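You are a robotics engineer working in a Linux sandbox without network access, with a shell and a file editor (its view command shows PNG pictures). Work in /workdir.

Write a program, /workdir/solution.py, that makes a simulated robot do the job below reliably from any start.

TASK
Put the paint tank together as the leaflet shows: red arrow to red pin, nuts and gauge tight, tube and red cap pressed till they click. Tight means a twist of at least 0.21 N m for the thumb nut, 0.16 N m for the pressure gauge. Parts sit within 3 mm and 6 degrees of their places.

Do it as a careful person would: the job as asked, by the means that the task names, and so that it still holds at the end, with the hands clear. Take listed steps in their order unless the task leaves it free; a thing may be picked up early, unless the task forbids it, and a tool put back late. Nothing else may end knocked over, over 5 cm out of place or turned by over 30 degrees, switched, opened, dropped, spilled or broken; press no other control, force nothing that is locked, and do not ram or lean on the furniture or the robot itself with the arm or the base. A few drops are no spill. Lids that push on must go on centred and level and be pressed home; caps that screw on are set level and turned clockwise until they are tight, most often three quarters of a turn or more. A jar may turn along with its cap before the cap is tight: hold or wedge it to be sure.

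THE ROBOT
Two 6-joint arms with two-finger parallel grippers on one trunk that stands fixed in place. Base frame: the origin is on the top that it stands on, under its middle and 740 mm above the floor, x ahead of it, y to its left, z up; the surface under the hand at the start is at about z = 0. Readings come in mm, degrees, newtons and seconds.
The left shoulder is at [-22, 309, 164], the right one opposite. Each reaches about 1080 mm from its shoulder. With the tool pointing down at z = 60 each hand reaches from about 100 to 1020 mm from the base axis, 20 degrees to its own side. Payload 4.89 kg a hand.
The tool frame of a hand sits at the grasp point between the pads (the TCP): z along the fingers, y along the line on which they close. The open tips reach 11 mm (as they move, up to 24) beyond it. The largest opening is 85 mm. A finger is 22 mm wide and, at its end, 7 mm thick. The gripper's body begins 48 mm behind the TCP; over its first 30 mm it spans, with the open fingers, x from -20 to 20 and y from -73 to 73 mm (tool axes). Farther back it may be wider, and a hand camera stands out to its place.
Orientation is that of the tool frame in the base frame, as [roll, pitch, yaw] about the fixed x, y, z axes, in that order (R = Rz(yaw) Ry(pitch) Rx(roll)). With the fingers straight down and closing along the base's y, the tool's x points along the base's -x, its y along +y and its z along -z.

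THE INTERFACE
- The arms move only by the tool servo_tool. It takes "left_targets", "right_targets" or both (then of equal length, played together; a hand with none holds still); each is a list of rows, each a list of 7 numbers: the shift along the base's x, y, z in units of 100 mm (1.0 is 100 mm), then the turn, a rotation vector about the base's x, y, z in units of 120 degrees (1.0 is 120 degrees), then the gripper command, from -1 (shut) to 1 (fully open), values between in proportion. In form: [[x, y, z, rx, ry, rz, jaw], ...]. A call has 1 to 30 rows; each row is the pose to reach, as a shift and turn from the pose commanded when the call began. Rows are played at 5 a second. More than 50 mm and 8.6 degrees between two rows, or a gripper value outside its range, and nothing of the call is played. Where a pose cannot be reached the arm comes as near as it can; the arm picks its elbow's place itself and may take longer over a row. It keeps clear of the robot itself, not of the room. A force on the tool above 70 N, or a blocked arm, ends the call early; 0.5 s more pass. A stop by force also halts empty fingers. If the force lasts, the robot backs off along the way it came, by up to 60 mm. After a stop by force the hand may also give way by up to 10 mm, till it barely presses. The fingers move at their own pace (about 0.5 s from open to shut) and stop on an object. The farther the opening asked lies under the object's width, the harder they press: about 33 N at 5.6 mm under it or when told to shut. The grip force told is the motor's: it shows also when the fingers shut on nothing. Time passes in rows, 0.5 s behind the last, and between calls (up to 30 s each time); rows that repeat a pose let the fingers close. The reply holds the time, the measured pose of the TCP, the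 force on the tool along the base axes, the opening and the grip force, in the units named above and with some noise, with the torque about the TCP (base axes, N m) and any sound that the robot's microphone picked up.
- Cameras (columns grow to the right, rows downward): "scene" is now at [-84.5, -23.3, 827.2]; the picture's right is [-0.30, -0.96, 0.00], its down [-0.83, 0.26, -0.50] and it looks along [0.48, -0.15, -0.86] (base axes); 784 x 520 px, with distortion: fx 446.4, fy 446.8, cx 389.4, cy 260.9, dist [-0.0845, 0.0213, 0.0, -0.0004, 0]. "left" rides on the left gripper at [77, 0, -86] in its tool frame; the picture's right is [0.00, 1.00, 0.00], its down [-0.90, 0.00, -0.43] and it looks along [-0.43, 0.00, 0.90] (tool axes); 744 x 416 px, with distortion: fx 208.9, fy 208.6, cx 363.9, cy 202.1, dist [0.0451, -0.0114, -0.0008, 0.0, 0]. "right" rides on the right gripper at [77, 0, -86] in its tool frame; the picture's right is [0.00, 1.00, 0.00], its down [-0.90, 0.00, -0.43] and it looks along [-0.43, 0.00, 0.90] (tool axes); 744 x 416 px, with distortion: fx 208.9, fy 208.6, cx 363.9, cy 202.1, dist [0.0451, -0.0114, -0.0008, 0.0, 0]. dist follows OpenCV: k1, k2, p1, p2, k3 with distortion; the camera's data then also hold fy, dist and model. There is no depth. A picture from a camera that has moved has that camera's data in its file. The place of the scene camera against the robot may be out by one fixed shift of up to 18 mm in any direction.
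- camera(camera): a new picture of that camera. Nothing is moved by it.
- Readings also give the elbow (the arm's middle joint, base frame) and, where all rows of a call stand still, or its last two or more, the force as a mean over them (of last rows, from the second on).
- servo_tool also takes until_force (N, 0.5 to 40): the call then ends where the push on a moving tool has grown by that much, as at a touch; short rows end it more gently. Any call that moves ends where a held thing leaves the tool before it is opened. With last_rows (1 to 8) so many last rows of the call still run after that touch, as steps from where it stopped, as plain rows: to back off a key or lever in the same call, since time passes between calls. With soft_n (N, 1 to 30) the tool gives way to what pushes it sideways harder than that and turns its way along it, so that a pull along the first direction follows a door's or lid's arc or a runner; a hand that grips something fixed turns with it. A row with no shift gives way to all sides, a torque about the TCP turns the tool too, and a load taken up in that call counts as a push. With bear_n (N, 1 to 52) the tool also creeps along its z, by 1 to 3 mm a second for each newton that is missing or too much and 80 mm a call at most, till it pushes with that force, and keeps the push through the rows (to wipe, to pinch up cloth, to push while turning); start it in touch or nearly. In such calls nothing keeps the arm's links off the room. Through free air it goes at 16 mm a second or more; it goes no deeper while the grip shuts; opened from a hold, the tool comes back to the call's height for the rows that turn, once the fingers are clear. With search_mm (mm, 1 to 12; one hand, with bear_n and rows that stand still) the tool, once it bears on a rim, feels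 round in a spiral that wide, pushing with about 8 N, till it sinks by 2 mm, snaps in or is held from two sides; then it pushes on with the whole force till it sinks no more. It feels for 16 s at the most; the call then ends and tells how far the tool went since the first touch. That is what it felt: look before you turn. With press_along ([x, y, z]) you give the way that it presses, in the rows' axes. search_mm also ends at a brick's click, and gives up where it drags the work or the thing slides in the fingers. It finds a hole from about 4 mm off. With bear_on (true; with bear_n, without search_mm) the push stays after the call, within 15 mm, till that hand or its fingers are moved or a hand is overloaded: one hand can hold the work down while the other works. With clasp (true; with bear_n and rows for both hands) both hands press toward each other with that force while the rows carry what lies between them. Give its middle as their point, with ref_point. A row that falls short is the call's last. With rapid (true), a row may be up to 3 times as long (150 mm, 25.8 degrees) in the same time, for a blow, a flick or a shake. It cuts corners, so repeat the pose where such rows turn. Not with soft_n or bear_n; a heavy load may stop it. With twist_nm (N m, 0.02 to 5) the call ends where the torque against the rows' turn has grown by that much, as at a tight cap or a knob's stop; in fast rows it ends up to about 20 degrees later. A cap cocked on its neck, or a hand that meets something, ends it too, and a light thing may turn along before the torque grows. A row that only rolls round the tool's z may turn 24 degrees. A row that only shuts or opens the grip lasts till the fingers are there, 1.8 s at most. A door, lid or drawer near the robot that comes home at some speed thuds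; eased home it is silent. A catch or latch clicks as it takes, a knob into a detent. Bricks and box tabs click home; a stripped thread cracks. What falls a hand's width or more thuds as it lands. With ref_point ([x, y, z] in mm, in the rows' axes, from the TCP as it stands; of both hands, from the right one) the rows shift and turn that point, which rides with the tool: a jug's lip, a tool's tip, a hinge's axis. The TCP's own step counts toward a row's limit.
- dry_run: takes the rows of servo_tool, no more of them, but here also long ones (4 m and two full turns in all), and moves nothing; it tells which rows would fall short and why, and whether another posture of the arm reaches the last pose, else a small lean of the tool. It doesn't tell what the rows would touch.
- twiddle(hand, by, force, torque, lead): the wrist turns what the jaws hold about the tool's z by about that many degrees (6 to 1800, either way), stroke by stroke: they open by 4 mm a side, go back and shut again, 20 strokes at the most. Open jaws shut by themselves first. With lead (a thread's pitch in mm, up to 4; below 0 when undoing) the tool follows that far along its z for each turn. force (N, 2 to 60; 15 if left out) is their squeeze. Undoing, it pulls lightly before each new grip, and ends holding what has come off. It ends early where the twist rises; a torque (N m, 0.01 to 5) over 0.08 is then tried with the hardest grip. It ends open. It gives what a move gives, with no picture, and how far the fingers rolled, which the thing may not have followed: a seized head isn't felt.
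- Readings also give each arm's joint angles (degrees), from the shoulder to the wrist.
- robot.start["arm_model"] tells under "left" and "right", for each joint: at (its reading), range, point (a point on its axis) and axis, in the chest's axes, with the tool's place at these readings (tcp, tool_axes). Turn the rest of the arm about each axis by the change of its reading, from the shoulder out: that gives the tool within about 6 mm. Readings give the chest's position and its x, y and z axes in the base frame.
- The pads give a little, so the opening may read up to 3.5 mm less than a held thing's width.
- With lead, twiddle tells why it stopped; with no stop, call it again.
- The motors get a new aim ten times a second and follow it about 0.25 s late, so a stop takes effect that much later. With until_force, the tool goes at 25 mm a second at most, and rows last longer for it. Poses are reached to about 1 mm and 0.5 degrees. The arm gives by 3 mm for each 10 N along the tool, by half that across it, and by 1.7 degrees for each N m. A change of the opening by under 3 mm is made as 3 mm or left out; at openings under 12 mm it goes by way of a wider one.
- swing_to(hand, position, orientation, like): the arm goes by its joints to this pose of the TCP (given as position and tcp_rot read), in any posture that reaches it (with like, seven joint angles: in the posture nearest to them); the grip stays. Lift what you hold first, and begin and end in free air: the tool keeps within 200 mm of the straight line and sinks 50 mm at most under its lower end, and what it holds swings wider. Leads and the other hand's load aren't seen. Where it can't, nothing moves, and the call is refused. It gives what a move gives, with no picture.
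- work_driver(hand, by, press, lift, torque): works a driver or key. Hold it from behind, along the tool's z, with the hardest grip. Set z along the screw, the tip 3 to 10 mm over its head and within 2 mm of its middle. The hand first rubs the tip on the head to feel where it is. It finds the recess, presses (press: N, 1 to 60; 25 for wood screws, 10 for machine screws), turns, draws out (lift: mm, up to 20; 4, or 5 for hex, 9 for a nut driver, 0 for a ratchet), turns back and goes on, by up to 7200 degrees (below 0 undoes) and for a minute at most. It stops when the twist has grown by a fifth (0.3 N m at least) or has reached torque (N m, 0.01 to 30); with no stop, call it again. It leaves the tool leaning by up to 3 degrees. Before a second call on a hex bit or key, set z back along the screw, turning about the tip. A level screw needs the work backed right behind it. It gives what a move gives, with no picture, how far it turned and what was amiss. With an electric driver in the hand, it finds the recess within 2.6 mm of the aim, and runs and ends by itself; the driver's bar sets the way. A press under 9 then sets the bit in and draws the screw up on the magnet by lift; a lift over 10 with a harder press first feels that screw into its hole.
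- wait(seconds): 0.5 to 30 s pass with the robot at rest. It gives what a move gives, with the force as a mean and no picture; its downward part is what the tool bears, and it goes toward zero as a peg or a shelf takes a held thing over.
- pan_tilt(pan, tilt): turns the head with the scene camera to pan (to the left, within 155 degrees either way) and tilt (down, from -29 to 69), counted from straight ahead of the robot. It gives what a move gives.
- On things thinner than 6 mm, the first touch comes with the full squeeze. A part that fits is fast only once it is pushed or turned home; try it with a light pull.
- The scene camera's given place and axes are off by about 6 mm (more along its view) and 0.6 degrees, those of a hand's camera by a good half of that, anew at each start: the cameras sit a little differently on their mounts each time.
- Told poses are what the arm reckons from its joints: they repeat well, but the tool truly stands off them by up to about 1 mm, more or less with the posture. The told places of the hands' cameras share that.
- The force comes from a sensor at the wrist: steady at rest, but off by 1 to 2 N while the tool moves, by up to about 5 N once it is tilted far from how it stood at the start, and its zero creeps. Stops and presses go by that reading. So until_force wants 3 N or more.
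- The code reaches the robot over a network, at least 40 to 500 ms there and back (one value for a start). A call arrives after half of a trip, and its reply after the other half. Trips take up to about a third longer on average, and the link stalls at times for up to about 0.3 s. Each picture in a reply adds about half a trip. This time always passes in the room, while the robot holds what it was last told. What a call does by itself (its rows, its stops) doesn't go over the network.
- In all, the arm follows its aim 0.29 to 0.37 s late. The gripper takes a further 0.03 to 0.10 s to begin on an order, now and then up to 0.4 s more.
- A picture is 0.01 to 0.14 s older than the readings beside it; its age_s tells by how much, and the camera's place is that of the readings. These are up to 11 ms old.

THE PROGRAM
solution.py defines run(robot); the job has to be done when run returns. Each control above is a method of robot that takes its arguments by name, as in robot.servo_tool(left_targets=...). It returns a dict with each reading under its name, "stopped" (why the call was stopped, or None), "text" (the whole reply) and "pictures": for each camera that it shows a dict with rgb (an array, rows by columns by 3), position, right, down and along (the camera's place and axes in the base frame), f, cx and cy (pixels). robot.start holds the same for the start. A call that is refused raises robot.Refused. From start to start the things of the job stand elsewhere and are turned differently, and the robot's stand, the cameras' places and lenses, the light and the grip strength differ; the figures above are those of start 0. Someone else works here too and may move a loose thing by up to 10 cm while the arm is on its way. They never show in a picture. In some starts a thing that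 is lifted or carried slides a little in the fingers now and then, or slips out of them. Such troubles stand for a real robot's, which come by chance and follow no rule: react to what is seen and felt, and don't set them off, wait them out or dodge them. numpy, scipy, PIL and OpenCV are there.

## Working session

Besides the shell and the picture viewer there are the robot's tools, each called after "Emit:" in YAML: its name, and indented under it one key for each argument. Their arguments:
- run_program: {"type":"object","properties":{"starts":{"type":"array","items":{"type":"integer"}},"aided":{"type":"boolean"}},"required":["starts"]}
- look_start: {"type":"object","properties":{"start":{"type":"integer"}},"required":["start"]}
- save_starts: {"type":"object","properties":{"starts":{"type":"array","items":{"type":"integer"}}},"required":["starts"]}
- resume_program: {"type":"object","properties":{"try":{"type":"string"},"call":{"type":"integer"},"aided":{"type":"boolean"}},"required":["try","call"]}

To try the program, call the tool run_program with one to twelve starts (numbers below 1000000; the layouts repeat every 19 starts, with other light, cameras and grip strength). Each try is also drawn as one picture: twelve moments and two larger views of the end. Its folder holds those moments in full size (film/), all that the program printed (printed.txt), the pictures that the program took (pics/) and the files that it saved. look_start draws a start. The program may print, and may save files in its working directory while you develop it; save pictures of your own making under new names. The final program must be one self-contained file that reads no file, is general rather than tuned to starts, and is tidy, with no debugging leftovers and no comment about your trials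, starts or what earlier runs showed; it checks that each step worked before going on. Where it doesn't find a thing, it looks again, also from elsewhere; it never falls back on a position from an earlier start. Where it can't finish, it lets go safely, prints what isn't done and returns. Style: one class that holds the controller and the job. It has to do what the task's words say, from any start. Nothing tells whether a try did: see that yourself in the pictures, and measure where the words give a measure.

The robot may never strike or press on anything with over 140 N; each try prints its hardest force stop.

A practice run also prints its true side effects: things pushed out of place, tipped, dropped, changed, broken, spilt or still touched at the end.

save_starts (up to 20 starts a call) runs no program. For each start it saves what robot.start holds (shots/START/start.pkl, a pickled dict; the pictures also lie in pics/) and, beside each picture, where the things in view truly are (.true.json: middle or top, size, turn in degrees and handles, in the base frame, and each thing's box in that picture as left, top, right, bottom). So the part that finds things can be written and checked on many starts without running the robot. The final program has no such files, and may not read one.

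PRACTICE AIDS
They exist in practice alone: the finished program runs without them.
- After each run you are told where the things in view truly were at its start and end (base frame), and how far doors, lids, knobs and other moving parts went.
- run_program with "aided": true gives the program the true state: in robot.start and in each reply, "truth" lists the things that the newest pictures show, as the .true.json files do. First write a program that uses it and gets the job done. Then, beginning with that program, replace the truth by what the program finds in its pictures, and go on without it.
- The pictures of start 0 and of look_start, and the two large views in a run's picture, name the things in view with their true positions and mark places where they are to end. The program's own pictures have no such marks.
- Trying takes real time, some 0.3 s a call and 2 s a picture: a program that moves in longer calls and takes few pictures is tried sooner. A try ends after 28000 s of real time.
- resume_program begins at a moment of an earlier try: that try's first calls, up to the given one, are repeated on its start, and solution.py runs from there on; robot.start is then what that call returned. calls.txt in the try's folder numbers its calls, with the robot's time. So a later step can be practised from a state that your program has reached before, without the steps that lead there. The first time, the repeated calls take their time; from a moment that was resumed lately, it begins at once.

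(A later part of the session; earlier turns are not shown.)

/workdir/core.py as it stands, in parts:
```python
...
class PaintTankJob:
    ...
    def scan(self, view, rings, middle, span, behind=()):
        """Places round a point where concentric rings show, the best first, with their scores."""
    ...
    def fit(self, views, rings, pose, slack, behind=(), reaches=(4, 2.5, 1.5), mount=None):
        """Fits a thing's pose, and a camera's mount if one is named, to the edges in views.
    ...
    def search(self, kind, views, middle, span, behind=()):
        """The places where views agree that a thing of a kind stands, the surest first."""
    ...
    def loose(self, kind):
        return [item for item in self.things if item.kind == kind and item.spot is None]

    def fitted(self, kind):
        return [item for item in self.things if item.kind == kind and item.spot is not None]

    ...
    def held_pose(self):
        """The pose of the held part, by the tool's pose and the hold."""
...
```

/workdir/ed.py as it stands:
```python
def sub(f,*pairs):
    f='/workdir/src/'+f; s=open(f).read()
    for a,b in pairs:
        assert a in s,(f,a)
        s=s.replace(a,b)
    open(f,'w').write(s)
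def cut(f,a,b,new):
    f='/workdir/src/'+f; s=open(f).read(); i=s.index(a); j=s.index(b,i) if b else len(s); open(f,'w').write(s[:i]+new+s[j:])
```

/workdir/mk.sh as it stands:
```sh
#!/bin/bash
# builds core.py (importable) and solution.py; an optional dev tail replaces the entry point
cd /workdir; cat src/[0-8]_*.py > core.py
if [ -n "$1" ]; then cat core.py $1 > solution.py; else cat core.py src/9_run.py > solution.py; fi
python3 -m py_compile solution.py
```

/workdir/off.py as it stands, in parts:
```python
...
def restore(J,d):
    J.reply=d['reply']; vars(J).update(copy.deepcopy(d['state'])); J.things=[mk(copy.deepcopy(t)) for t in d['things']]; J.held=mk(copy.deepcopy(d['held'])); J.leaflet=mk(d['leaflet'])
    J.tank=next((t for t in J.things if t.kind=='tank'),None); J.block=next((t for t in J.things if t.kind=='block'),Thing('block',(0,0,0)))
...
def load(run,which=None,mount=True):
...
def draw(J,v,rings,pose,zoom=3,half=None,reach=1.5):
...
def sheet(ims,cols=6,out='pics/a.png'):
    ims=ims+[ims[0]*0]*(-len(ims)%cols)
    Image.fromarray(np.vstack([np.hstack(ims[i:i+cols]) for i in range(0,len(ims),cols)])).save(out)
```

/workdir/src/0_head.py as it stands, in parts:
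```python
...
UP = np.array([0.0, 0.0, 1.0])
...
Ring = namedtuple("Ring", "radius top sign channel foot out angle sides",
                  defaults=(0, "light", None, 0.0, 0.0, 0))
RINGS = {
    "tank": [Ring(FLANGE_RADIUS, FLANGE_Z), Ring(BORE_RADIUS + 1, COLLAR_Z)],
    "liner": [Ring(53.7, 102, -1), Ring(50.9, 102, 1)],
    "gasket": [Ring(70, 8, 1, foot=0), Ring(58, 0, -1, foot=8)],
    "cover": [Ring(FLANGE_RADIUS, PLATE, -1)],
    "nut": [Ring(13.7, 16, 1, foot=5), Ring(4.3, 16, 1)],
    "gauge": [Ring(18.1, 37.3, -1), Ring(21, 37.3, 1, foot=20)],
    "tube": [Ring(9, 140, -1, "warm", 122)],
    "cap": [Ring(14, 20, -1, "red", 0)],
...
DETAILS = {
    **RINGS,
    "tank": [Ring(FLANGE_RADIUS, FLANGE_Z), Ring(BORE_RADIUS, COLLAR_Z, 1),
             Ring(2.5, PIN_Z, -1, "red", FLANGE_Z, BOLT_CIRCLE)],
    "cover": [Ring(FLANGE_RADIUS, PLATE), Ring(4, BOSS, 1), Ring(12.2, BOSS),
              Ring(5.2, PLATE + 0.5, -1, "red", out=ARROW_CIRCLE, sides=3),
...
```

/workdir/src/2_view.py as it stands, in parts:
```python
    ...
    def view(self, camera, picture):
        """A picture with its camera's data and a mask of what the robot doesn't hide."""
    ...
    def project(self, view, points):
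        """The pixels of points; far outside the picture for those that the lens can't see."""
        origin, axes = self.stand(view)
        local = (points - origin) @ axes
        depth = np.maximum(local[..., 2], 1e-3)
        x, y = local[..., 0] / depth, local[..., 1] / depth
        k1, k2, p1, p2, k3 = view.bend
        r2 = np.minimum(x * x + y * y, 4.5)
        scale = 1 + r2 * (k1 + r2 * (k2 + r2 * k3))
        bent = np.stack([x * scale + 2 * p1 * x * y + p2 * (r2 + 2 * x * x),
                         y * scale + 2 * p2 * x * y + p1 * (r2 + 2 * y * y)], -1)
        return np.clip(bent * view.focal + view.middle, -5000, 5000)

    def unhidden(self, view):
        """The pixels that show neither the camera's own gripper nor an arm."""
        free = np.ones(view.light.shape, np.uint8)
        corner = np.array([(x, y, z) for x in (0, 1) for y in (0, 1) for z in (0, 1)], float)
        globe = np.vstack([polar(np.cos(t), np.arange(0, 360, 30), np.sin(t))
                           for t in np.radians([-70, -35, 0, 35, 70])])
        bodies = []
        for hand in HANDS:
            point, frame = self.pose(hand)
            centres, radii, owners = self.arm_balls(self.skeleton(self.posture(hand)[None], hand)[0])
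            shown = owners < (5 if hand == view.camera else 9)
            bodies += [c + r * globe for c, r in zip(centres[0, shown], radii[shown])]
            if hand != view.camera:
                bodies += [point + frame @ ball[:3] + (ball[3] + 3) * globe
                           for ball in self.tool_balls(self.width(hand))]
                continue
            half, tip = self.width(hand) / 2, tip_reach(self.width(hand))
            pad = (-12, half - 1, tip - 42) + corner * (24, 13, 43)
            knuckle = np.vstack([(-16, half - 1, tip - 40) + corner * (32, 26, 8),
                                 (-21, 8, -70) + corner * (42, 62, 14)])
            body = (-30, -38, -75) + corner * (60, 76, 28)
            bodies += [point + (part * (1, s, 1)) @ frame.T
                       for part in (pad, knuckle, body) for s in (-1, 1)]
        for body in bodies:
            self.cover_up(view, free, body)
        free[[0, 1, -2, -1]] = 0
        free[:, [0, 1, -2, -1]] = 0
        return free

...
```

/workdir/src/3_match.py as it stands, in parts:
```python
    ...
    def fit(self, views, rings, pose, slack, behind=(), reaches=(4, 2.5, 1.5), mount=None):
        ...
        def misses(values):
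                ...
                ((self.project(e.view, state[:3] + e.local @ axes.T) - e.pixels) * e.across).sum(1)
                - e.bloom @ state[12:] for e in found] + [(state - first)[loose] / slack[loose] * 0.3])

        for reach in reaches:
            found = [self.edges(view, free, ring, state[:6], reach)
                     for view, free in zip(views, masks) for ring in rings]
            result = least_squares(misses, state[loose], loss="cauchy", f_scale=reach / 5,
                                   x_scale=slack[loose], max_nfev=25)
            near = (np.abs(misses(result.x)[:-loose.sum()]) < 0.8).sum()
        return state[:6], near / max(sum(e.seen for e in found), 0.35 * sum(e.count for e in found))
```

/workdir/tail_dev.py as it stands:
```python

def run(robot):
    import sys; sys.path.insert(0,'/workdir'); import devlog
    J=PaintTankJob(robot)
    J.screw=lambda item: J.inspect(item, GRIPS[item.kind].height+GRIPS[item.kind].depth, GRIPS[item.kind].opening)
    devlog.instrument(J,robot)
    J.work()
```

Emit:
run_program:
  starts: [2,3]
  aided: true

```text
start 2: the program ran to its end; ended at 1367 s after 411 calls; force stops 0; side effects: none; picture: runs/019_start2/film.png
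truly, at the start (base frame, mm): tank liner middle [455.0, -434.0, 51.0], turned -105.0 degrees; rubber gasket middle [303.0, -440.0, 4.0], turned -90.0 degrees; tank cover middle [415.0, -34.0, 20.0], turned -84.0 degrees; thumb nut middle [468.0, -225.0, 8.0], turned 163.0 degrees; thumb nut middle [499.0, -174.0, 8.0], turned -35.0 degrees; thumb nut middle [265.0, -3.0, 8.0], turned -1.0 degrees; thumb nut middle [451.0, -171.0, 8.0], turned 81.0 degrees; pressure gauge middle [407.0, -571.0, 49.0], turned -84.0 degrees; pickup tube middle [476.0, -563.0, 77.0], turned -84.0 degrees; regulator cap middle [152.0, -312.0, 10.0], turned -110.0 degrees; fitting block middle [442.0, -567.0, 20.0], turned -84.0 degrees; paint tank middle [328.0, -245.0, 71.0], turned -90.0 degrees; leaflet middle [649.0, -316.0, 133.0], turned -91.0 degrees
truly, at the end (base frame, mm): tank liner middle [326.0, -244.0, 63.0], turned -74.0 degrees; rubber gasket middle [327.0, -245.0, 116.0], turned 39.0 degrees; tank cover middle [327.0, -246.0, 140.0], turned -90.0 degrees; thumb nut middle [271.0, -189.0, 134.0], turned -45.0 degrees; thumb nut middle [383.0, -189.0, 134.0], turned 2.0 degrees; thumb nut middle [271.0, -301.0, 134.0], turned -101.0 degrees; thumb nut middle [383.0, -301.0, 134.0], turned -177.0 degrees; pressure gauge middle [327.0, -293.0, 157.0], turned -37.0 degrees; pickup tube middle [476.0, -563.0, 77.0], turned -84.0 degrees; regulator cap middle [152.0, -312.0, 10.0], turned -110.0 degrees; short shutter middle [348.0, 500.0, 67.0], turned -90.0 degrees; mangled spike middle [438.0, 360.0, 46.0], turned -90.0 degrees; paint tank middle [327.0, -245.0, 71.0], turned -90.0 degrees; mangled spike middle [258.0, 360.0, 46.0], turned -90.0 degrees; leaflet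 middle [649.0, -316.0, 133.0], turned -91.0 degrees; leaflet middle [642.0, 500.0, 133.0], turned -90.0 degrees
setback: the tube is not where it was
setback: the tube is not where it was
setback: the tube is not where it was
setback: the tube is not where it was
setback: the tube is not where it was
not done: [('tube', (0, 0)), ('cap', (47.1, -90))]

start 3: the program ran to its end; ended at 1512 s after 485 calls; force stops 0; side effects: none; picture: runs/019_start3/film.png
truly, at the start (base frame, mm): tank liner middle [460.0, -328.0, 51.0], turned -91.0 degrees; rubber gasket middle [275.0, -350.0, 4.0], turned 105.0 degrees; tank cover middle [433.0, 75.0, 20.0], turned -90.0 degrees; thumb nut middle [291.0, 131.0, 8.0], turned -130.0 degrees; thumb nut middle [181.0, -64.0, 8.0], turned 135.0 degrees; thumb nut middle [474.0, -103.0, 8.0], turned 87.0 degrees; thumb nut middle [197.0, 23.0, 8.0], turned -8.0 degrees; pressure gauge middle [493.0, -443.0, 49.0], turned -117.0 degrees; pickup tube middle [555.0, -474.0, 77.0], turned -117.0 degrees; regulator cap middle [147.0, -118.0, 10.0], turned -9.0 degrees; leaflet middle [644.0, -171.0, 133.0], turned -88.0 degrees; paint tank middle [328.0, -145.0, 71.0], turned -90.0 degrees; fitting block middle [524.0, -459.0, 20.0], turned -117.0 degrees
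truly, at the end (base frame, mm): tank liner middle [327.0, -148.0, 63.0], turned -13.0 degrees; rubber gasket middle [327.0, -147.0, 116.0], turned 95.0 degrees; tank cover middle [327.0, -147.0, 140.0], turned -91.0 degrees; thumb nut middle [270.0, -202.0, 134.0], turned 141.0 degrees; thumb nut middle [382.0, -203.0, 134.0], turned 124.0 degrees; thumb nut middle [271.0, -90.0, 134.0], turned -61.0 degrees; thumb nut middle [383.0, -91.0, 134.0], turned -51.0 degrees; pressure gauge middle [327.0, -194.0, 157.0], turned -149.0 degrees; pickup tube middle [327.0, -147.0, 97.0], turned -138.0 degrees; regulator cap middle [328.0, -100.0, 158.0], turned 0.0 degrees; mangled spike middle [438.0, 460.0, 46.0], turned -90.0 degrees; mangled spike middle [258.0, 460.0, 46.0], turned -90.0 degrees; short shutter middle [348.0, 600.0, 67.0], turned -90.0 degrees; paint tank middle [327.0, -146.0, 71.0], turned -91.0 degrees
setback: the nut is not to be seen in its seat
setback: the nut is not where it was
setback: the nut is not to be seen in its seat
setback: the gauge is not to be seen in its seat
not done: []
```

```bash
cd /workdir; python brief.py 019_start2 019_start3; grep -n "^pick\|^screw\|!!" runs/019_start3/log.txt | cut -c1-100
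```

```text
== 019_start2

liner c28 R(1.2 1.7 0.0) lean0 w4.8 foot30.7 z11.3 off [-0.1 0.9]
gasket c53 R(1.5 0.3 0.0) lean0 w12.0 foot117.5 z111.4 off [0.3 0.3]
cover c77 lean-0 w23.9. foot120.3 z118.7 off [-0.1 -0.3]
nut c102 lean0 w28.1 R(-0.0 0.0 1.7). foot133.8 z131.4 off [0.1 0.9] tw1060 tw900 tw244T z123.4 off [0.1 0.8]
nut c137 lean0 w27.1. foot133.4 z130.4 off [1.5 1.8] tw1050 tw900 tw130T z125.7 off [0. 0.4]
nut c171 lean10 w28.1. foot133.7 z131.8 off [0.1 0.5] tw1050 tw900 tw250T z124.3 off [0. 0.5]
nut c206 lean10 w28.1. foot134. z132.6 off [0.1 0.9] tw1050 tw900 tw210T z125.2 off [0. 0.9]
gauge c241 lean10 w41.2 R(-0.0 0.1 -5.9). foot141.9 z140.9 off [ 0.2 -0. ] tw1000 tw62T z136.8 off [ 0.1 -0.1]
tube c274 [no tube] !!(the tube is not where it was)
tube c307 [no tube] !!(the tube is not where it was)
tube c340 [no tube] !!(the tube is not where it was)
tube c373 [no tube] !!(the tube is not where it was)
tube c406 [no tube] !!(the tube is not where it was)
== 019_start3

liner c28 lean0 w5.2 [no tank] foot30.7 z12.8 off [-0. -2.3]
gasket c56 lean-0 w10.7 [no tank] foot114.2 z112. off [ 0.6 -0.4]
cover c83 lean-0 w23.9. foot120.3 z119.8 off [-0. -0.]
nut c108 lean-10 w26.9 R(0.0 0.2 2.7). foot136.1 [no cover] !!(the nut is not to be seen in its seat) !!(the nut is not to be seen in its seat) z132.4 off [0. 0.4] tw1050 tw900 tw228T z124.2 off [-0. 0.3]
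nut c176 lean0 w26.9. foot134.3 [no cover] z131.7 off [ 0.1 -0. ] tw1050 tw900 tw202T z125.1 off [-0. 0.7]
nut c211 [no nut] !!(the nut is not where it was)
nut c244 lean-0 w27.9 [no cover]. foot134. z132.5 off [0. 0.4] tw1050 tw900 tw208T z125. off [0. 0.5]
nut c282 lean-0 w27.5 [no cover]. foot133.3 [no cover] !!(the nut is not to be seen in its seat) !!(the nut is not to be seen in its seat) z131.9 off [0. 0.9] tw1050 tw900 tw254T z124.7 off [-0.1 1. ]
gauge c354 lean-20 w42.0. foot142.3 [no cover] !!(the gauge is not to be seen in its seat) !!(the gauge is not to be seen in its seat) z140.8 off [0.3 0.4] tw1060 tw9T z136.8 off [0.3 0.5]
tube c420 lean-30 w17.6 foot32.2 z23.2 off [-0. 0.1]. <heard: snap c451>
cap c452 lean-10 w27.5. foot148.9 z147.7 off [-0.1 0.5]. <heard: snap c483>
14:pick ['liner', (0, 0)] call 28 t 48
32:pick ['gasket', (0, 0)] call 56 t 107
50:pick ['cover', (0, 0)] call 83 t 148
67:pick ['nut', (79.0, 45.0)] call 108 t 188
81:screw ['nut'] call 129 t 225
85:   !! inspect Setback('the nut is not to be seen in its seat')
86:   !! screw Setback('the nut is not to be seen in its seat')
98:screw ['nut'] call 162 t 276
110:pick ['nut', (79.0, 225.0)] call 176 t 458
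124:screw ['nut'] call 197 t 494
136:pick ['nut', (79.0, 135.0)] call 211 t 669
139:   !! pick Setback('the nut is not where it was')
151:pick ['nut', (79.0, 135.0)] call 244 t 723
167:screw ['nut'] call 268 t 767
179:pick ['nut', (79.0, 315.0)] call 282 t 940
195:screw ['nut'] call 307 t 981
199:   !! inspect Setback('the nut is not to be seen in its seat')
200:   !! screw Setback('the nut is not to be seen in its seat')
212:screw ['nut'] call 340 t 1031
224:pick ['gauge', (47.1, 90)] call 354 t 1214
237:screw ['gauge'] call 374 t 1244
241:   !! inspect Setback('the gauge is not to be seen in its seat')
242:   !! screw Setback('the gauge is not to be seen in its seat')
254:screw ['gauge'] call 407 t 1295
265:pick ['tube', (0, 0)] call 420 t 1401
284:pick ['cap', (47.1, -90)] call 452 t 1461
```

View /workdir/runs/019_start3/film.png

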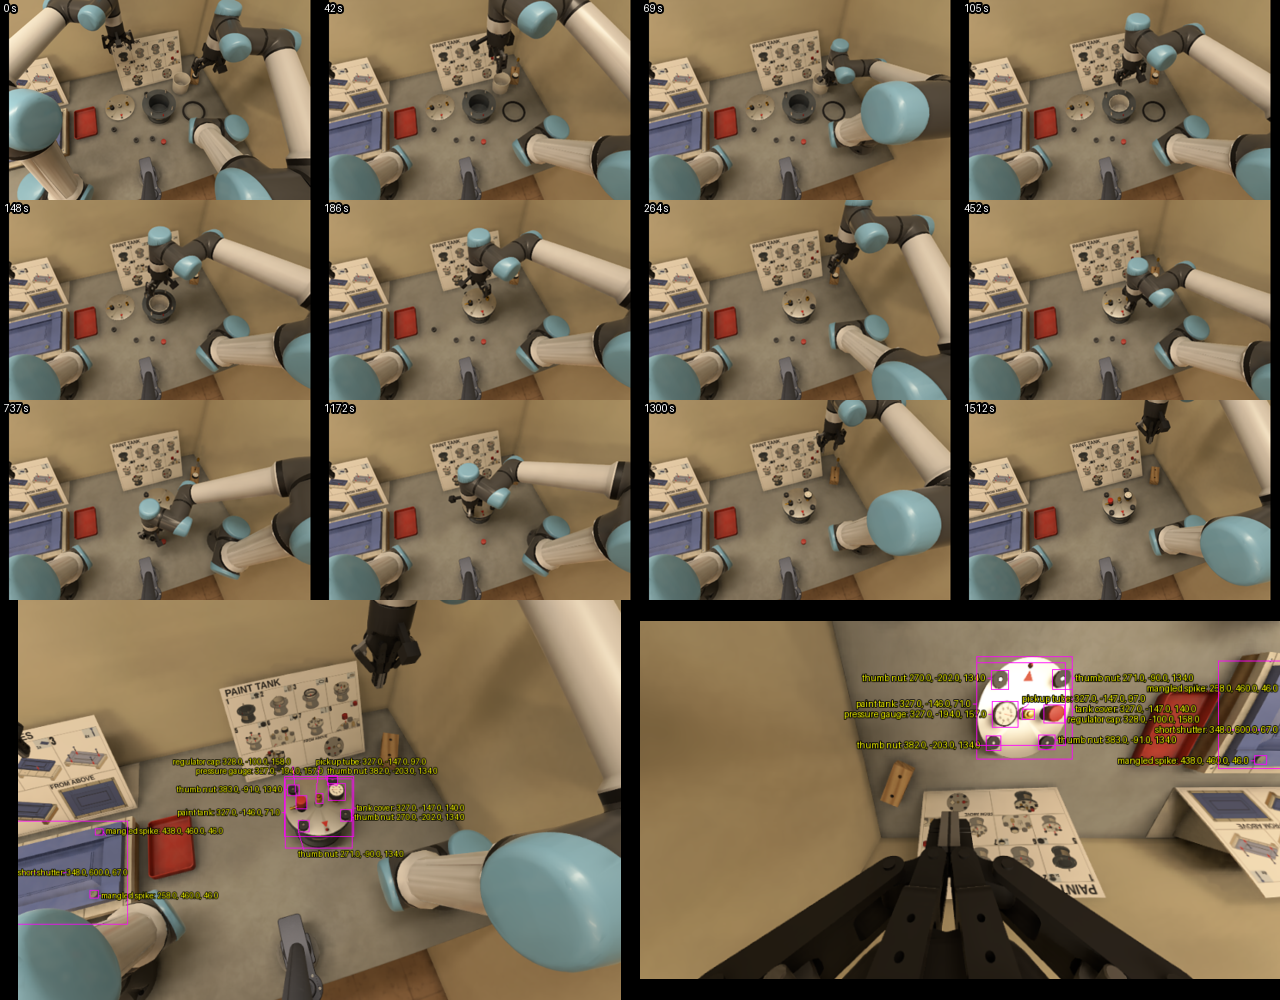

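```bash
cd /workdir
grep -B1 "False" runs/019_start3/log.txt | grep view | cut -c1-60; grep -B1 False runs/019_start2/log.txt | grep view | cut -c1-150; grep -B2 "!! inspect" runs/019_start3/log.txt | cut -c1-150
```

```text
      view 13 call 41 ['bring', 'sight_tank'] [('liner', [39
      view 19 call 69 ['bring', 'sight_tank'] [('asket', [40
      view 32 call 133 ['screw', 'inspect'] [('b nut', [272.
      view 47 call 201 ['screw', 'inspect'] [('b nut', [384.
      view 49 call 215 ['install', 'pick'] [('b nut', [181.0
      view 60 call 257 ['bring', 'sight_tank'] [('b nut', [3
      view 67 call 296 ['bring', 'sight_tank'] [('b nut', [3
      view 70 call 311 ['screw', 'inspect'] [('b nut', [272.
      view 85 call 378 ['screw', 'inspect'] [('gauge', [327.
      view 56 call 278 ['install', 'pick'] [(' tube', [476.0, -563.0], 4.0, -84.0, 0), (' tank', [327.0, -245.0], 0.0, -90.0, 0)]
      view 65 call 311 ['install', 'pick'] [(' tube', [476.0, -563.0], 4.0, -84.0, 0), (' tank', [327.0, -245.0], 0.0, -90.0, 0)]
      view 74 call 344 ['install', 'pick'] [(' tube', [476.0, -563.0], 4.0, -84.0, 0), (' tank', [327.0, -245.0], 0.0, -90.0, 0)]
      view 83 call 377 ['install', 'pick'] [(' tube', [476.0, -563.0], 4.0, -84.0, 0), (' tank', [327.0, -245.0], 0.0, -90.0, 0)]
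      view 92 call 410 ['install', 'pick'] [(' tube', [476.0, -563.0], 4.0, -84.0, 0), (' tank', [327.0, -245.0], 0.0, -90.0, 0)]
      view 32 call 133 ['screw', 'inspect'] [('b nut', [272.0, -201.0], 133.0, -180.0, 0), (' tank', [328.0, -145.0], 0.0, -90.0, 0)]
   locate cover False [ 328.9 -145.7  120. ] 180.0
   !! inspect Setback('the nut is not to be seen in its seat')
--
      view 70 call 311 ['screw', 'inspect'] [('b nut', [272.0, -89.0], 133.0, -43.0, 0), (' tank', [327.0, -145.0], 0.0, -91.0, 0)]
   locate cover False [ 328.3 -146.7  120. ] 179.3
   !! inspect Setback('the nut is not to be seen in its seat')
--
      view 85 call 378 ['screw', 'inspect'] [('gauge', [327.0, -193.0], 142.0, -157.0, 0), (' tank', [327.0, -146.0], 0.0, -90.0, 0)]
   locate cover False [ 328.  -146.6  120. ] 179.7
   !! inspect Setback('the gauge is not to be seen in its seat')
```

```bash
cd /workdir; python - <<'E'
from off import *
J,V=load('runs/019_start3',[13,19,32,47,60,67,70,85])
J2,V2=load('runs/019_start2',[56])
sheet([cv2.putText(v.rgb[:380,60:680].copy(),str(v.n),(5,20),0,.7,(0,255,0),2) for v in V+V2],3)
E
```

```text
(no output)
```

View /workdir/pics/a.png

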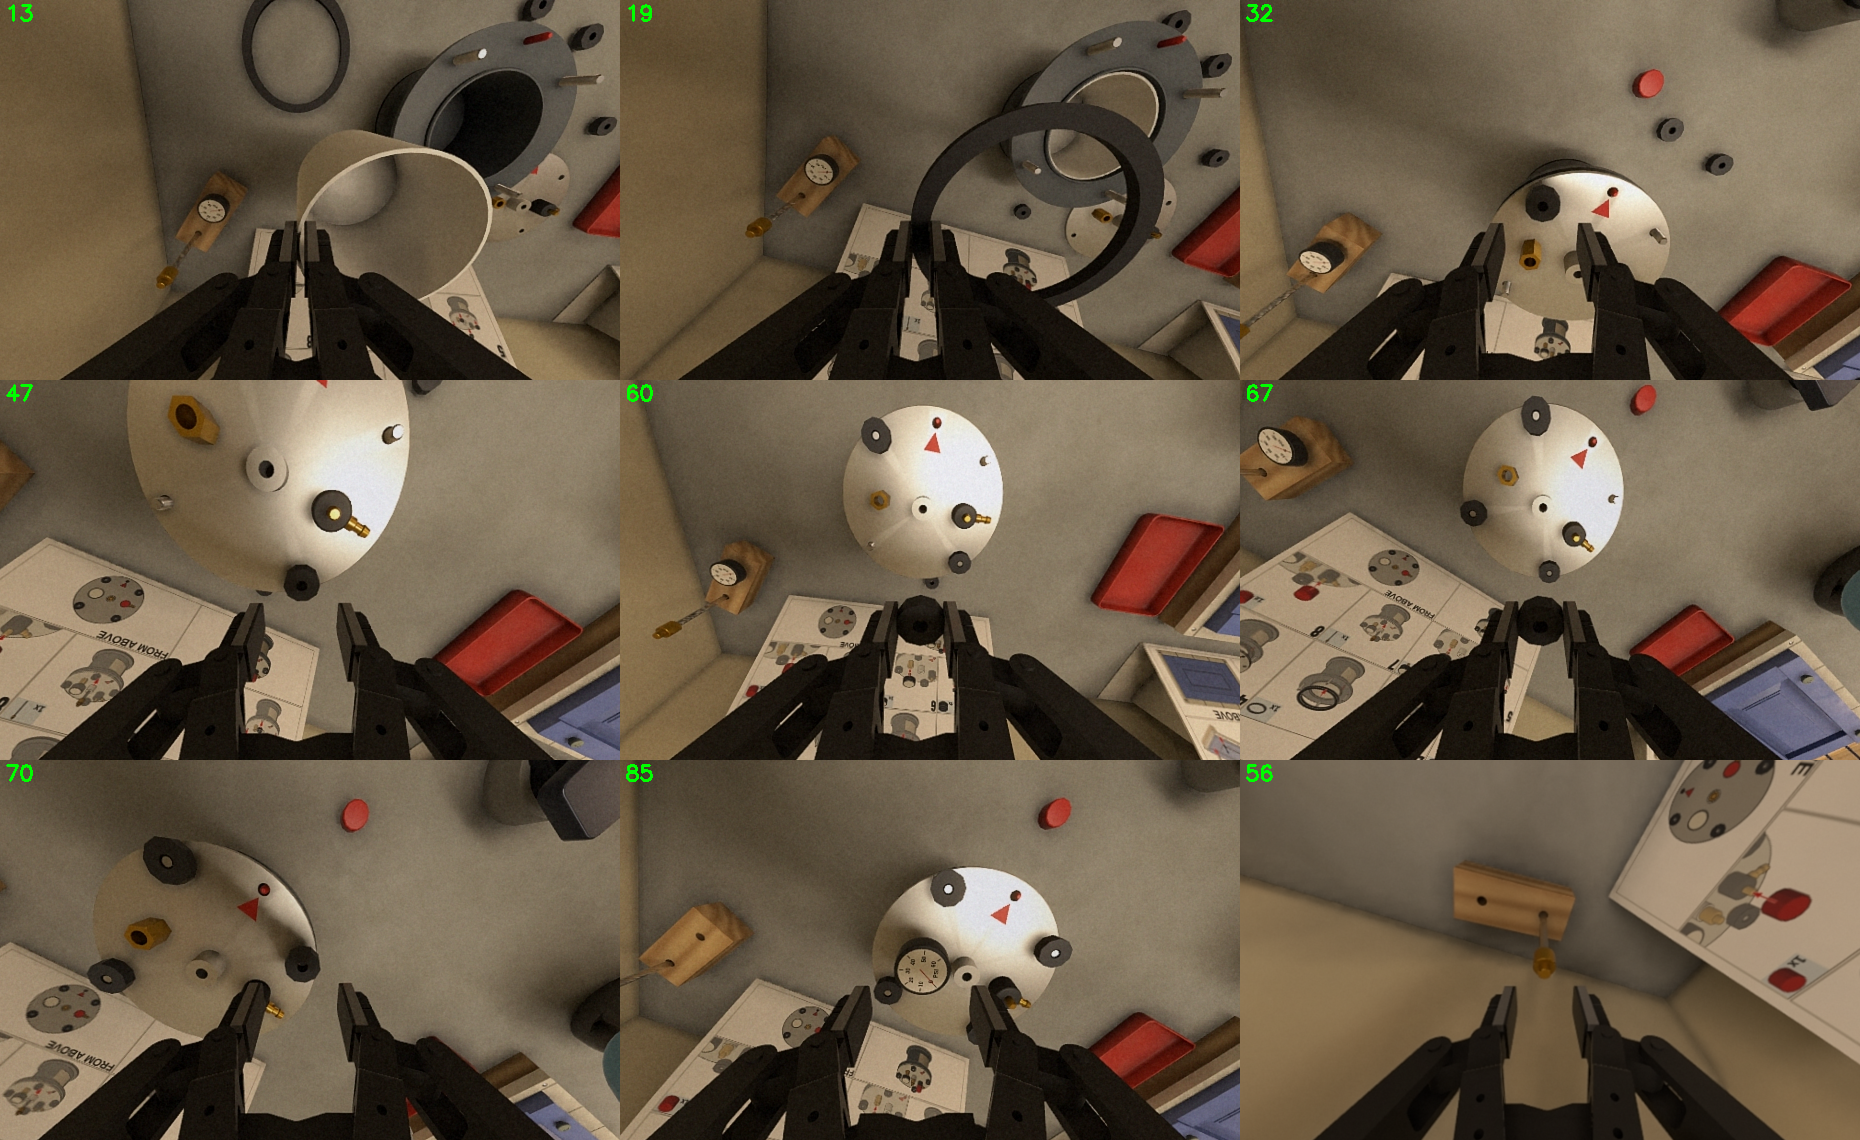

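```bash
cd /workdir; python - <<'E'
from off import *
np.set_printoptions(precision=2,suppress=True,linewidth=200)
for run in ('018_start3','019_start3','018_start2','019_start2'):
    J,V=load('runs/'+run,[12]); print(run,J.mount['right'],J.tank.place,J.tank.yaw)
J,V=load('runs/019_start3',[13,19,32,47,60,67,70,85])
ims=[]
for v in V:
    restore(J,v.d); g=(J.fitted('cover') or [J.tank])[0]
    behind=[o for o in J.things+[J.held] if o not in (g,None)]
    pose,s=J.fit([v],DETAILS[g.kind],(*g.place,g.yaw,0,0),(3,3,0,2,0,0),behind)
    print(v.n,g.kind,pose,round(s,2),J.search(g.kind,[v],g.place,20))
    ims.append(draw(J,v,DETAILS[g.kind],pose))
sheet(ims,4)
E
```

```text
018_start3 [ 2.84  2.69  4.12 -0.13 -0.08  0.08] [ 328.45 -145.64    0.  ] 179.9747424981551
019_start3 [ 2.89  2.52  4.36 -0.14 -0.12  0.11] [ 328.43 -145.57    0.  ] 179.79278805551394
018_start2 [-1.13  0.4  -3.65  0.33  0.37  0.22] [ 328.05 -244.74    0.  ] -179.9781245928853
019_start2 [-1.11  0.36 -3.66  0.32  0.37  0.23] [ 328.02 -244.73    0.  ] -179.96157200215424
13 tank [ 328.43 -145.57    0.    179.79    0.      0.  ] 0.0 []
19 tank [ 328.5  -145.51    0.    179.6     0.      0.  ] 0.0 []
32 cover [ 328.78 -146.67  120.    180.03    0.      0.  ] 0.1 []
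47 cover [ 328.8  -145.58  120.   -180.4     0.      0.  ] 0.41 []
60 cover [ 328.36 -146.35  120.    179.58    0.      0.  ] 0.0 []
67 cover [ 328.3  -146.17  120.    179.3     0.      0.  ] 0.0 []
70 cover [ 328.51 -146.11  120.    179.32    0.      0.  ] 0.08 []
85 cover [ 327.98 -146.55  120.    179.66    0.      0.  ] 0.0 []
```

View /workdir/pics/a.png

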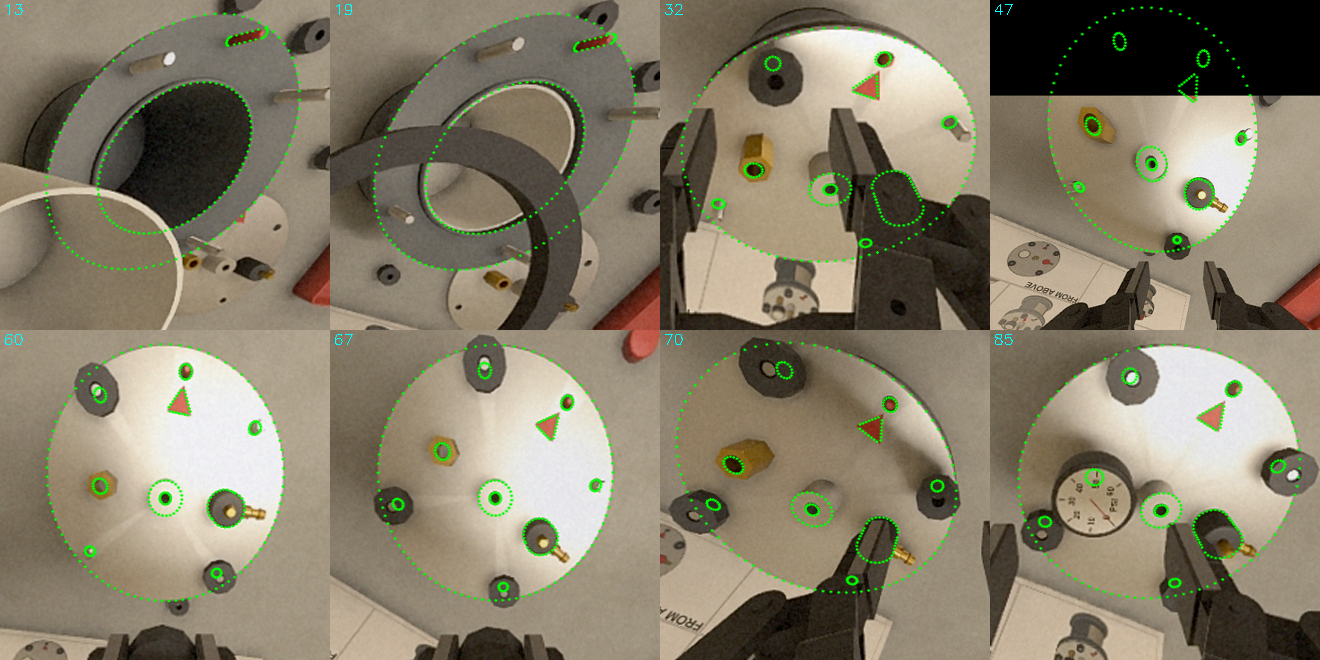

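```bash
cd /workdir; python - <<'E'
from off import *
J,V=load('runs/019_start3',[13,19,32,47,60,67,70,85])
ims=[]
for v in V:
    im=v.rgb.copy(); im[v.free==0]=im[v.free==0]//2+np.array([0,0,120],np.uint8); ims.append(im[::2,::2].copy()); print(v.n,v.free.mean(),v.d['reply']['right_joint angles'],v.bend)
sheet(ims,4)
E
```

```text
13 0.1551514681555004 [-10.1, -23.1, 0.0, 120.7, 97.0, 87.3, -19.8] [ 0.0451 -0.0114 -0.0008  0.      0.    ]
19 0.15389138751033912 [-4.0, -17.1, 0.0, 115.7, 98.5, 90.0, -23.3] [ 0.0451 -0.0114 -0.0008  0.      0.    ]
32 0.36339110318444995 [19.8, -29.3, 0.0, 131.5, 102.0, 90.1, -0.4] [ 0.0451 -0.0114 -0.0008  0.      0.    ]
47 0.7117775537634409 [28.7, -3.2, 0.0, 113.9, 110.8, 90.1, -1.5] [ 0.0451 -0.0114 -0.0008  0.      0.    ]
60 0.15116121277915634 [23.3, -12.3, 0.0, 107.5, 95.1, 89.9, 13.4] [ 0.0451 -0.0114 -0.0008  0.      0.    ]
67 0.1510448976426799 [26.7, -11.1, 0.0, 106.5, 95.5, 90.1, -12.7] [ 0.0451 -0.0114 -0.0008  0.      0.    ]
70 0.14951664598842018 [37.2, -14.0, 0.0, 122.7, 108.9, 89.9, -2.0] [ 0.0451 -0.0114 -0.0008  0.      0.    ]
85 0.14643106389578164 [17.8, -21.9, 0.0, 124.4, 102.4, 90.1, -11.7] [ 0.0451 -0.0114 -0.0008  0.      0.    ]
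```

View /workdir/pics/a.png

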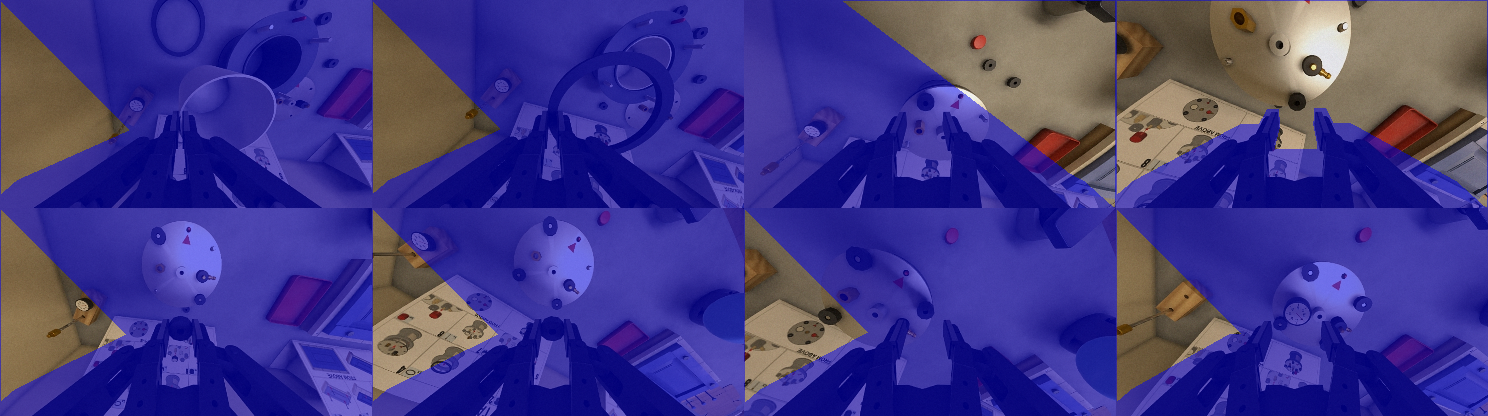

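```bash
cd /workdir; python - <<'E'
from ed import *
cut('2_view.py','        depth = np.maximum(local[..., 2], 1e-3)','    def unhidden','''        flat = local[..., :2] / np.maximum(local[..., 2:], 1e-3)
        beyond = np.maximum(np.linalg.norm(flat, axis=-1, keepdims=True) / 2.12, 1)
        x, y = np.moveaxis(flat / beyond, -1, 0)
        k1, k2, p1, p2, k3 = view.bend
        r2 = x * x + y * y
        scale = 1 + r2 * (k1 + r2 * (k2 + r2 * k3))
        bent = np.stack([x * scale + 2 * p1 * x * y + p2 * (r2 + 2 * x * x),
                         y * scale + 2 * p2 * x * y + p1 * (r2 + 2 * y * y)], -1)
        return bent * np.minimum(beyond, 10) * view.focal + view.middle

''')
E
./mk.sh tail_dev.py; python - <<'E'
from off import *
np.set_printoptions(precision=2,suppress=True,linewidth=200)
J,V=load('runs/019_start3',[13,19,32,47,60,67,70,85]); print([v.free.mean().round(2) for v in V])
ims=[]
for run,ids in (('019_start2',[56]),('019_start3',[97,98,99,100]),('018_start1',range(88,100)),('018_start3',range(58,80))):
  J,V=load('runs/'+run,ids)
  for v in V:
    if v.d['who'][-2]!='pick' or v.d['state']['steps'][0][0]!='tube': continue
    restore(J,v.d); g=J.loose('tube')[0]
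    behind=[o for o in J.things+[J.held] if o not in (g,None)]
    pose,s=J.fit([v],DETAILS[g.kind],(*g.place,g.yaw,0,0),(3,3,0,0,0,0),behind)
    print(v.n,g.kind,g.place,pose,round(s,2),J.scan(v,RINGS['tube'],g.place,40)[:2],v.free.mean())
    ims.append(draw(J,v,DETAILS[g.kind],pose,half=40))
    c=J.project(v,pose[:3]+UP*135).astype(int)
    for ch in ('warm','light'):
        w=getattr(v,ch)[c[1]-40:c[1]+40,c[0]-40:c[0]+40]; print(ch,w.min(),w.max())
        ims.append(cv2.resize(np.dstack([(255*(w-w.min())/np.ptp(w)).astype(np.uint8)]*3),(330,330)))
sheet(ims,3)
E
```

```text
[np.float64(0.71), np.float64(0.71), np.float64(0.71), np.float64(0.71), np.float64(0.71), np.float64(0.69), np.float64(0.68), np.float64(0.71)]
56 tube [ 475.62 -561.34    4.  ] [ 476.14 -561.73    4.      0.      0.      0.  ] 0.35 [(array([ 477.02, -562.74,    4.  ]), np.float64(1.2072121570253478)), (array([ 470.02, -524.94,    4.  ]), np.float64(0.2708802106613374))] 0.736846696650124
warm 0.13116598 1.8411989
light 3.431819 4.6340322
79 tube [ 555.58 -475.6     4.  ] [ 555.12 -474.7     4.      0.      0.      0.  ] 1.0 [(array([ 555.58, -474.2 ,    4.  ]), np.float64(0.9875046272844138)), (array([ 559.78, -500.8 ,    4.  ]), np.float64(0.36745294136882295))] 0.7027146660463193
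warm 0.13744736 1.6890872
light 2.6966562 4.539224
```

View /workdir/pics/a.png

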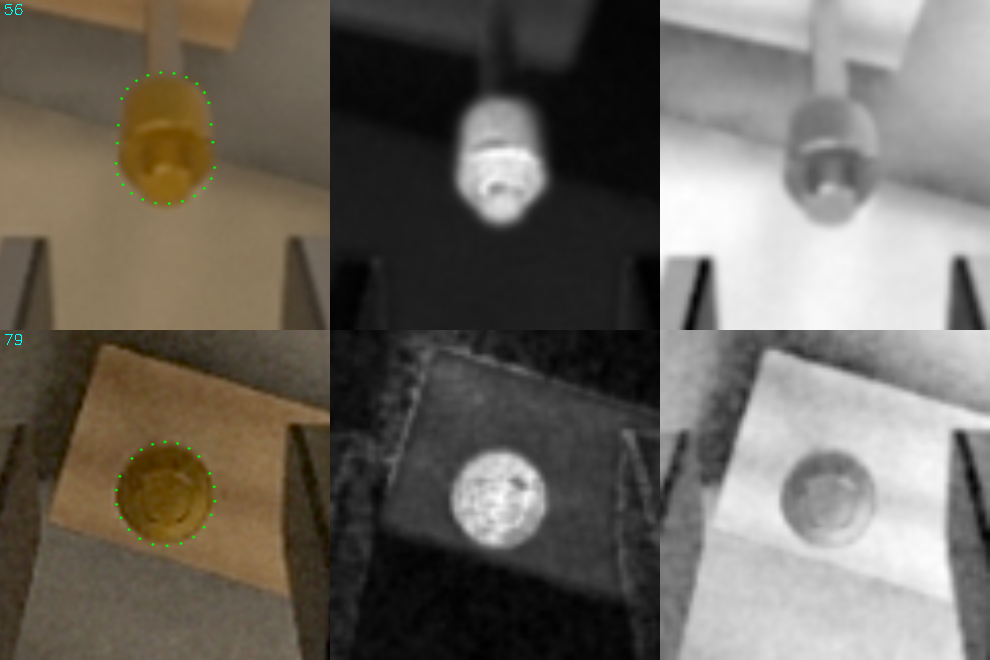

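```bash
cd /workdir; python - <<'E'
from off import *
np.set_printoptions(precision=2,suppress=True,linewidth=200)
import re
ims=[]
for run in ('019_start2','019_start3','018_start1','018_start3','017_start0','016_start1'):
  ids=[int(l.split()[1]) for l in open(f'runs/{run}/log.txt') if l.strip().startswith('view') and "' tube'" in l and 'tour' not in l and 'sight' not in l]
  if run=='019_start2': ids=ids[:1]
  print(run,ids)
  if not ids: continue
  J,V=load('runs/'+run,ids[:5])
  for v in V:
    restore(J,v.d); g=J.held or (J.loose('tube') or J.fitted('tube'))[0]
    p=J.held_pose() if J.held and v.d['who'][-3]!='pick' else np.r_[g.place,0,0,0]
    pose,s=J.fit([v],DETAILS['tube'],p,(1,1,2,0,0,0))
    t=[x for x in v.d['truth']['things'] if 'tube' in x['name']] if isinstance(v.d['truth'],dict) else [x for x in v.d['truth'] if 'tube' in x['name']]
    print(v.n,v.d['who'][-3:-1],pose[:3],round(s,2),t[0]['centre'],t[0]['foot_top_z'])
    ims.append(draw(J,v,DETAILS['tube'],pose,half=42))
sheet(ims,5)
E
```

```text
019_start2 [56]
56 ['install', 'pick'] [ 476.03 -561.42    4.61] 0.31 [476.0, -563.0, 77.0] [4.0, 150.0]
019_start3 [96, 97, 99, 100]
96 ['install', 'pick'] [ 554.86 -474.87    3.93] 0.95 [555.0, -474.0, 77.0] [4.0, 150.0]
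97 ['pick', 'regard'] [ 554.87 -474.98    3.48] 1.0 [555.0, -474.0, 77.0] [4.0, 150.0]
99 ['check_slide', 'regard'] [ 325.42 -147.89  169.1 ] 0.33 [327.0, -147.0, 243.0] [170.0, 316.0]
100 ['press', 'inspect'] [ 327.   -147.43   25.17] 0.88 [327.0, -147.0, 98.0] [25.0, 171.0]
018_start1 [111, 112, 114, 115]
111 ['install', 'pick'] [ 501.31 -503.4     3.86] 1.0 [501.0, -503.0, 77.0] [4.0, 150.0]
112 ['pick', 'regard'] [ 501.95 -503.7     3.65] 1.0 [501.0, -503.0, 77.0] [4.0, 150.0]
114 ['check_slide', 'regard'] [ 330.39 -146.71  170.64] 1.0 [330.0, -146.0, 244.0] [171.0, 317.0]
115 ['press', 'inspect'] [ 329.36 -146.01   23.67] 0.85 [329.0, -145.0, 98.0] [25.0, 171.0]
018_start3 [79, 80, 82, 83]
79 ['install', 'pick'] [ 555.15 -474.82    3.98] 1.0 [555.0, -475.0, 77.0] [4.0, 150.0]
80 ['pick', 'regard'] [ 555.22 -474.99    3.45] 0.8 [555.0, -475.0, 77.0] [4.0, 150.0]
82 ['check_slide', 'regard'] [ 330.   -146.58  170.82] 0.55 [329.0, -146.0, 245.0] [172.0, 318.0]
83 ['press', 'inspect'] [ 329.19 -145.76   24.61] 1.0 [329.0, -145.0, 98.0] [25.0, 171.0]Traceback (most recent call last):
  File "<stdin>", line 6, in <module>
FileNotFoundError: [Errno 2] No such file or directory: 'runs/017_start0/log.txt'
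```

View /workdir/pics/a.png

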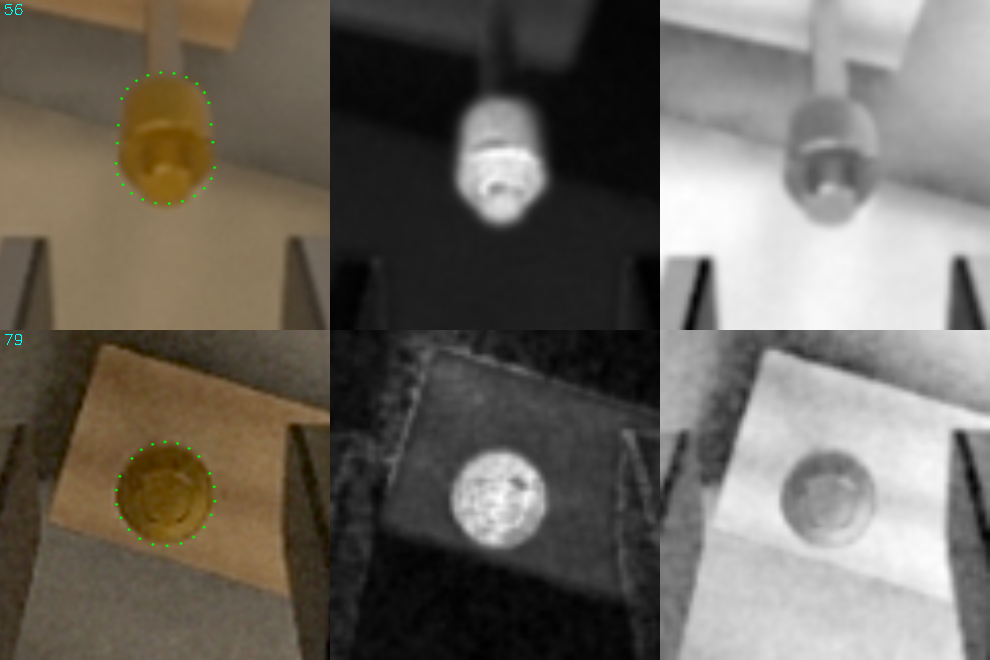

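```bash
cd /workdir; python - <<'E'
from ed import *
sub('0_head.py',('Ring(9, 140, -1, "warm", 122)','Ring(9, 136, -1, "warm", 122)'))
sub('3_match.py',("""            near = (np.abs(misses(result.x)[:-loose.sum()]) < 0.8).sum()
""","""            allowed = np.concatenate([np.abs(e.bloom) @ (0.8, 1.4) for e in found])
            near = (np.abs(misses(result.x)[:-loose.sum()]) < allowed).sum()
"""))
E
./mk.sh tail_dev.py; cat > t_tube.py <<'E'
from off import *
np.set_printoptions(precision=2,suppress=True,linewidth=200)
import re
ims=[]
for run in ('019_start2','019_start3','018_start1','018_start3'):
  ids=[int(l.split()[1]) for l in open(f'runs/{run}/log.txt') if l.strip().startswith('view') and "' tube'" in l and 'tour' not in l and 'sight' not in l]
  if run=='019_start2': ids=ids[:1]
  J,V=load('runs/'+run,ids[:5])
  for v in V:
    restore(J,v.d); g=J.held or (J.loose('tube') or J.fitted('tube'))[0]
    p=J.held_pose() if J.held and v.d['who'][-3]!='pick' else np.r_[g.place,0,0,0]
    pose,s=J.fit([v],DETAILS['tube'],p,(1,1,2,0,0,0))
    t=[x for x in v.d['truth']['things'] if 'tube' in x['name']] if isinstance(v.d['truth'],dict) else [x for x in v.d['truth'] if 'tube' in x['name']]
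    print(v.n,v.d['who'][-3:-1],pose[:3],round(s,2),t[0]['centre'],t[0]['foot_top_z'])
    ims.append(draw(J,v,DETAILS['tube'],pose,half=42))
sheet(ims,5)
E
python t_tube.py
```

```text
56 ['install', 'pick'] [ 476.04 -561.54    5.75] 0.73 [476.0, -563.0, 77.0] [4.0, 150.0]
96 ['install', 'pick'] [ 554.92 -474.5     4.  ] 1.0 [555.0, -474.0, 77.0] [4.0, 150.0]
97 ['pick', 'regard'] [ 554.67 -474.49    3.76] 1.0 [555.0, -474.0, 77.0] [4.0, 150.0]
99 ['check_slide', 'regard'] [ 327.08 -147.25  169.55] 1.0 [327.0, -147.0, 243.0] [170.0, 316.0]
100 ['press', 'inspect'] [ 327.43 -147.3    26.37] 1.0 [327.0, -147.0, 98.0] [25.0, 171.0]
111 ['install', 'pick'] [ 501.24 -503.4     3.87] 1.0 [501.0, -503.0, 77.0] [4.0, 150.0]
112 ['pick', 'regard'] [ 501.94 -503.73    3.7 ] 1.0 [501.0, -503.0, 77.0] [4.0, 150.0]
114 ['check_slide', 'regard'] [ 330.35 -146.74  170.73] 1.0 [330.0, -146.0, 244.0] [171.0, 317.0]
115 ['press', 'inspect'] [ 329.44 -145.85   25.68] 0.96 [329.0, -145.0, 98.0] [25.0, 171.0]
79 ['install', 'pick'] [ 555.23 -474.36    4.01] 1.0 [555.0, -475.0, 77.0] [4.0, 150.0]
80 ['pick', 'regard'] [ 555.06 -474.52    3.76] 1.0 [555.0, -475.0, 77.0] [4.0, 150.0]
82 ['check_slide', 'regard'] [ 329.82 -146.2   170.94] 1.0 [329.0, -146.0, 245.0] [172.0, 318.0]
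83 ['press', 'inspect'] [ 329.4  -145.68   26.33] 1.0 [329.0, -145.0, 98.0] [25.0, 171.0]
```

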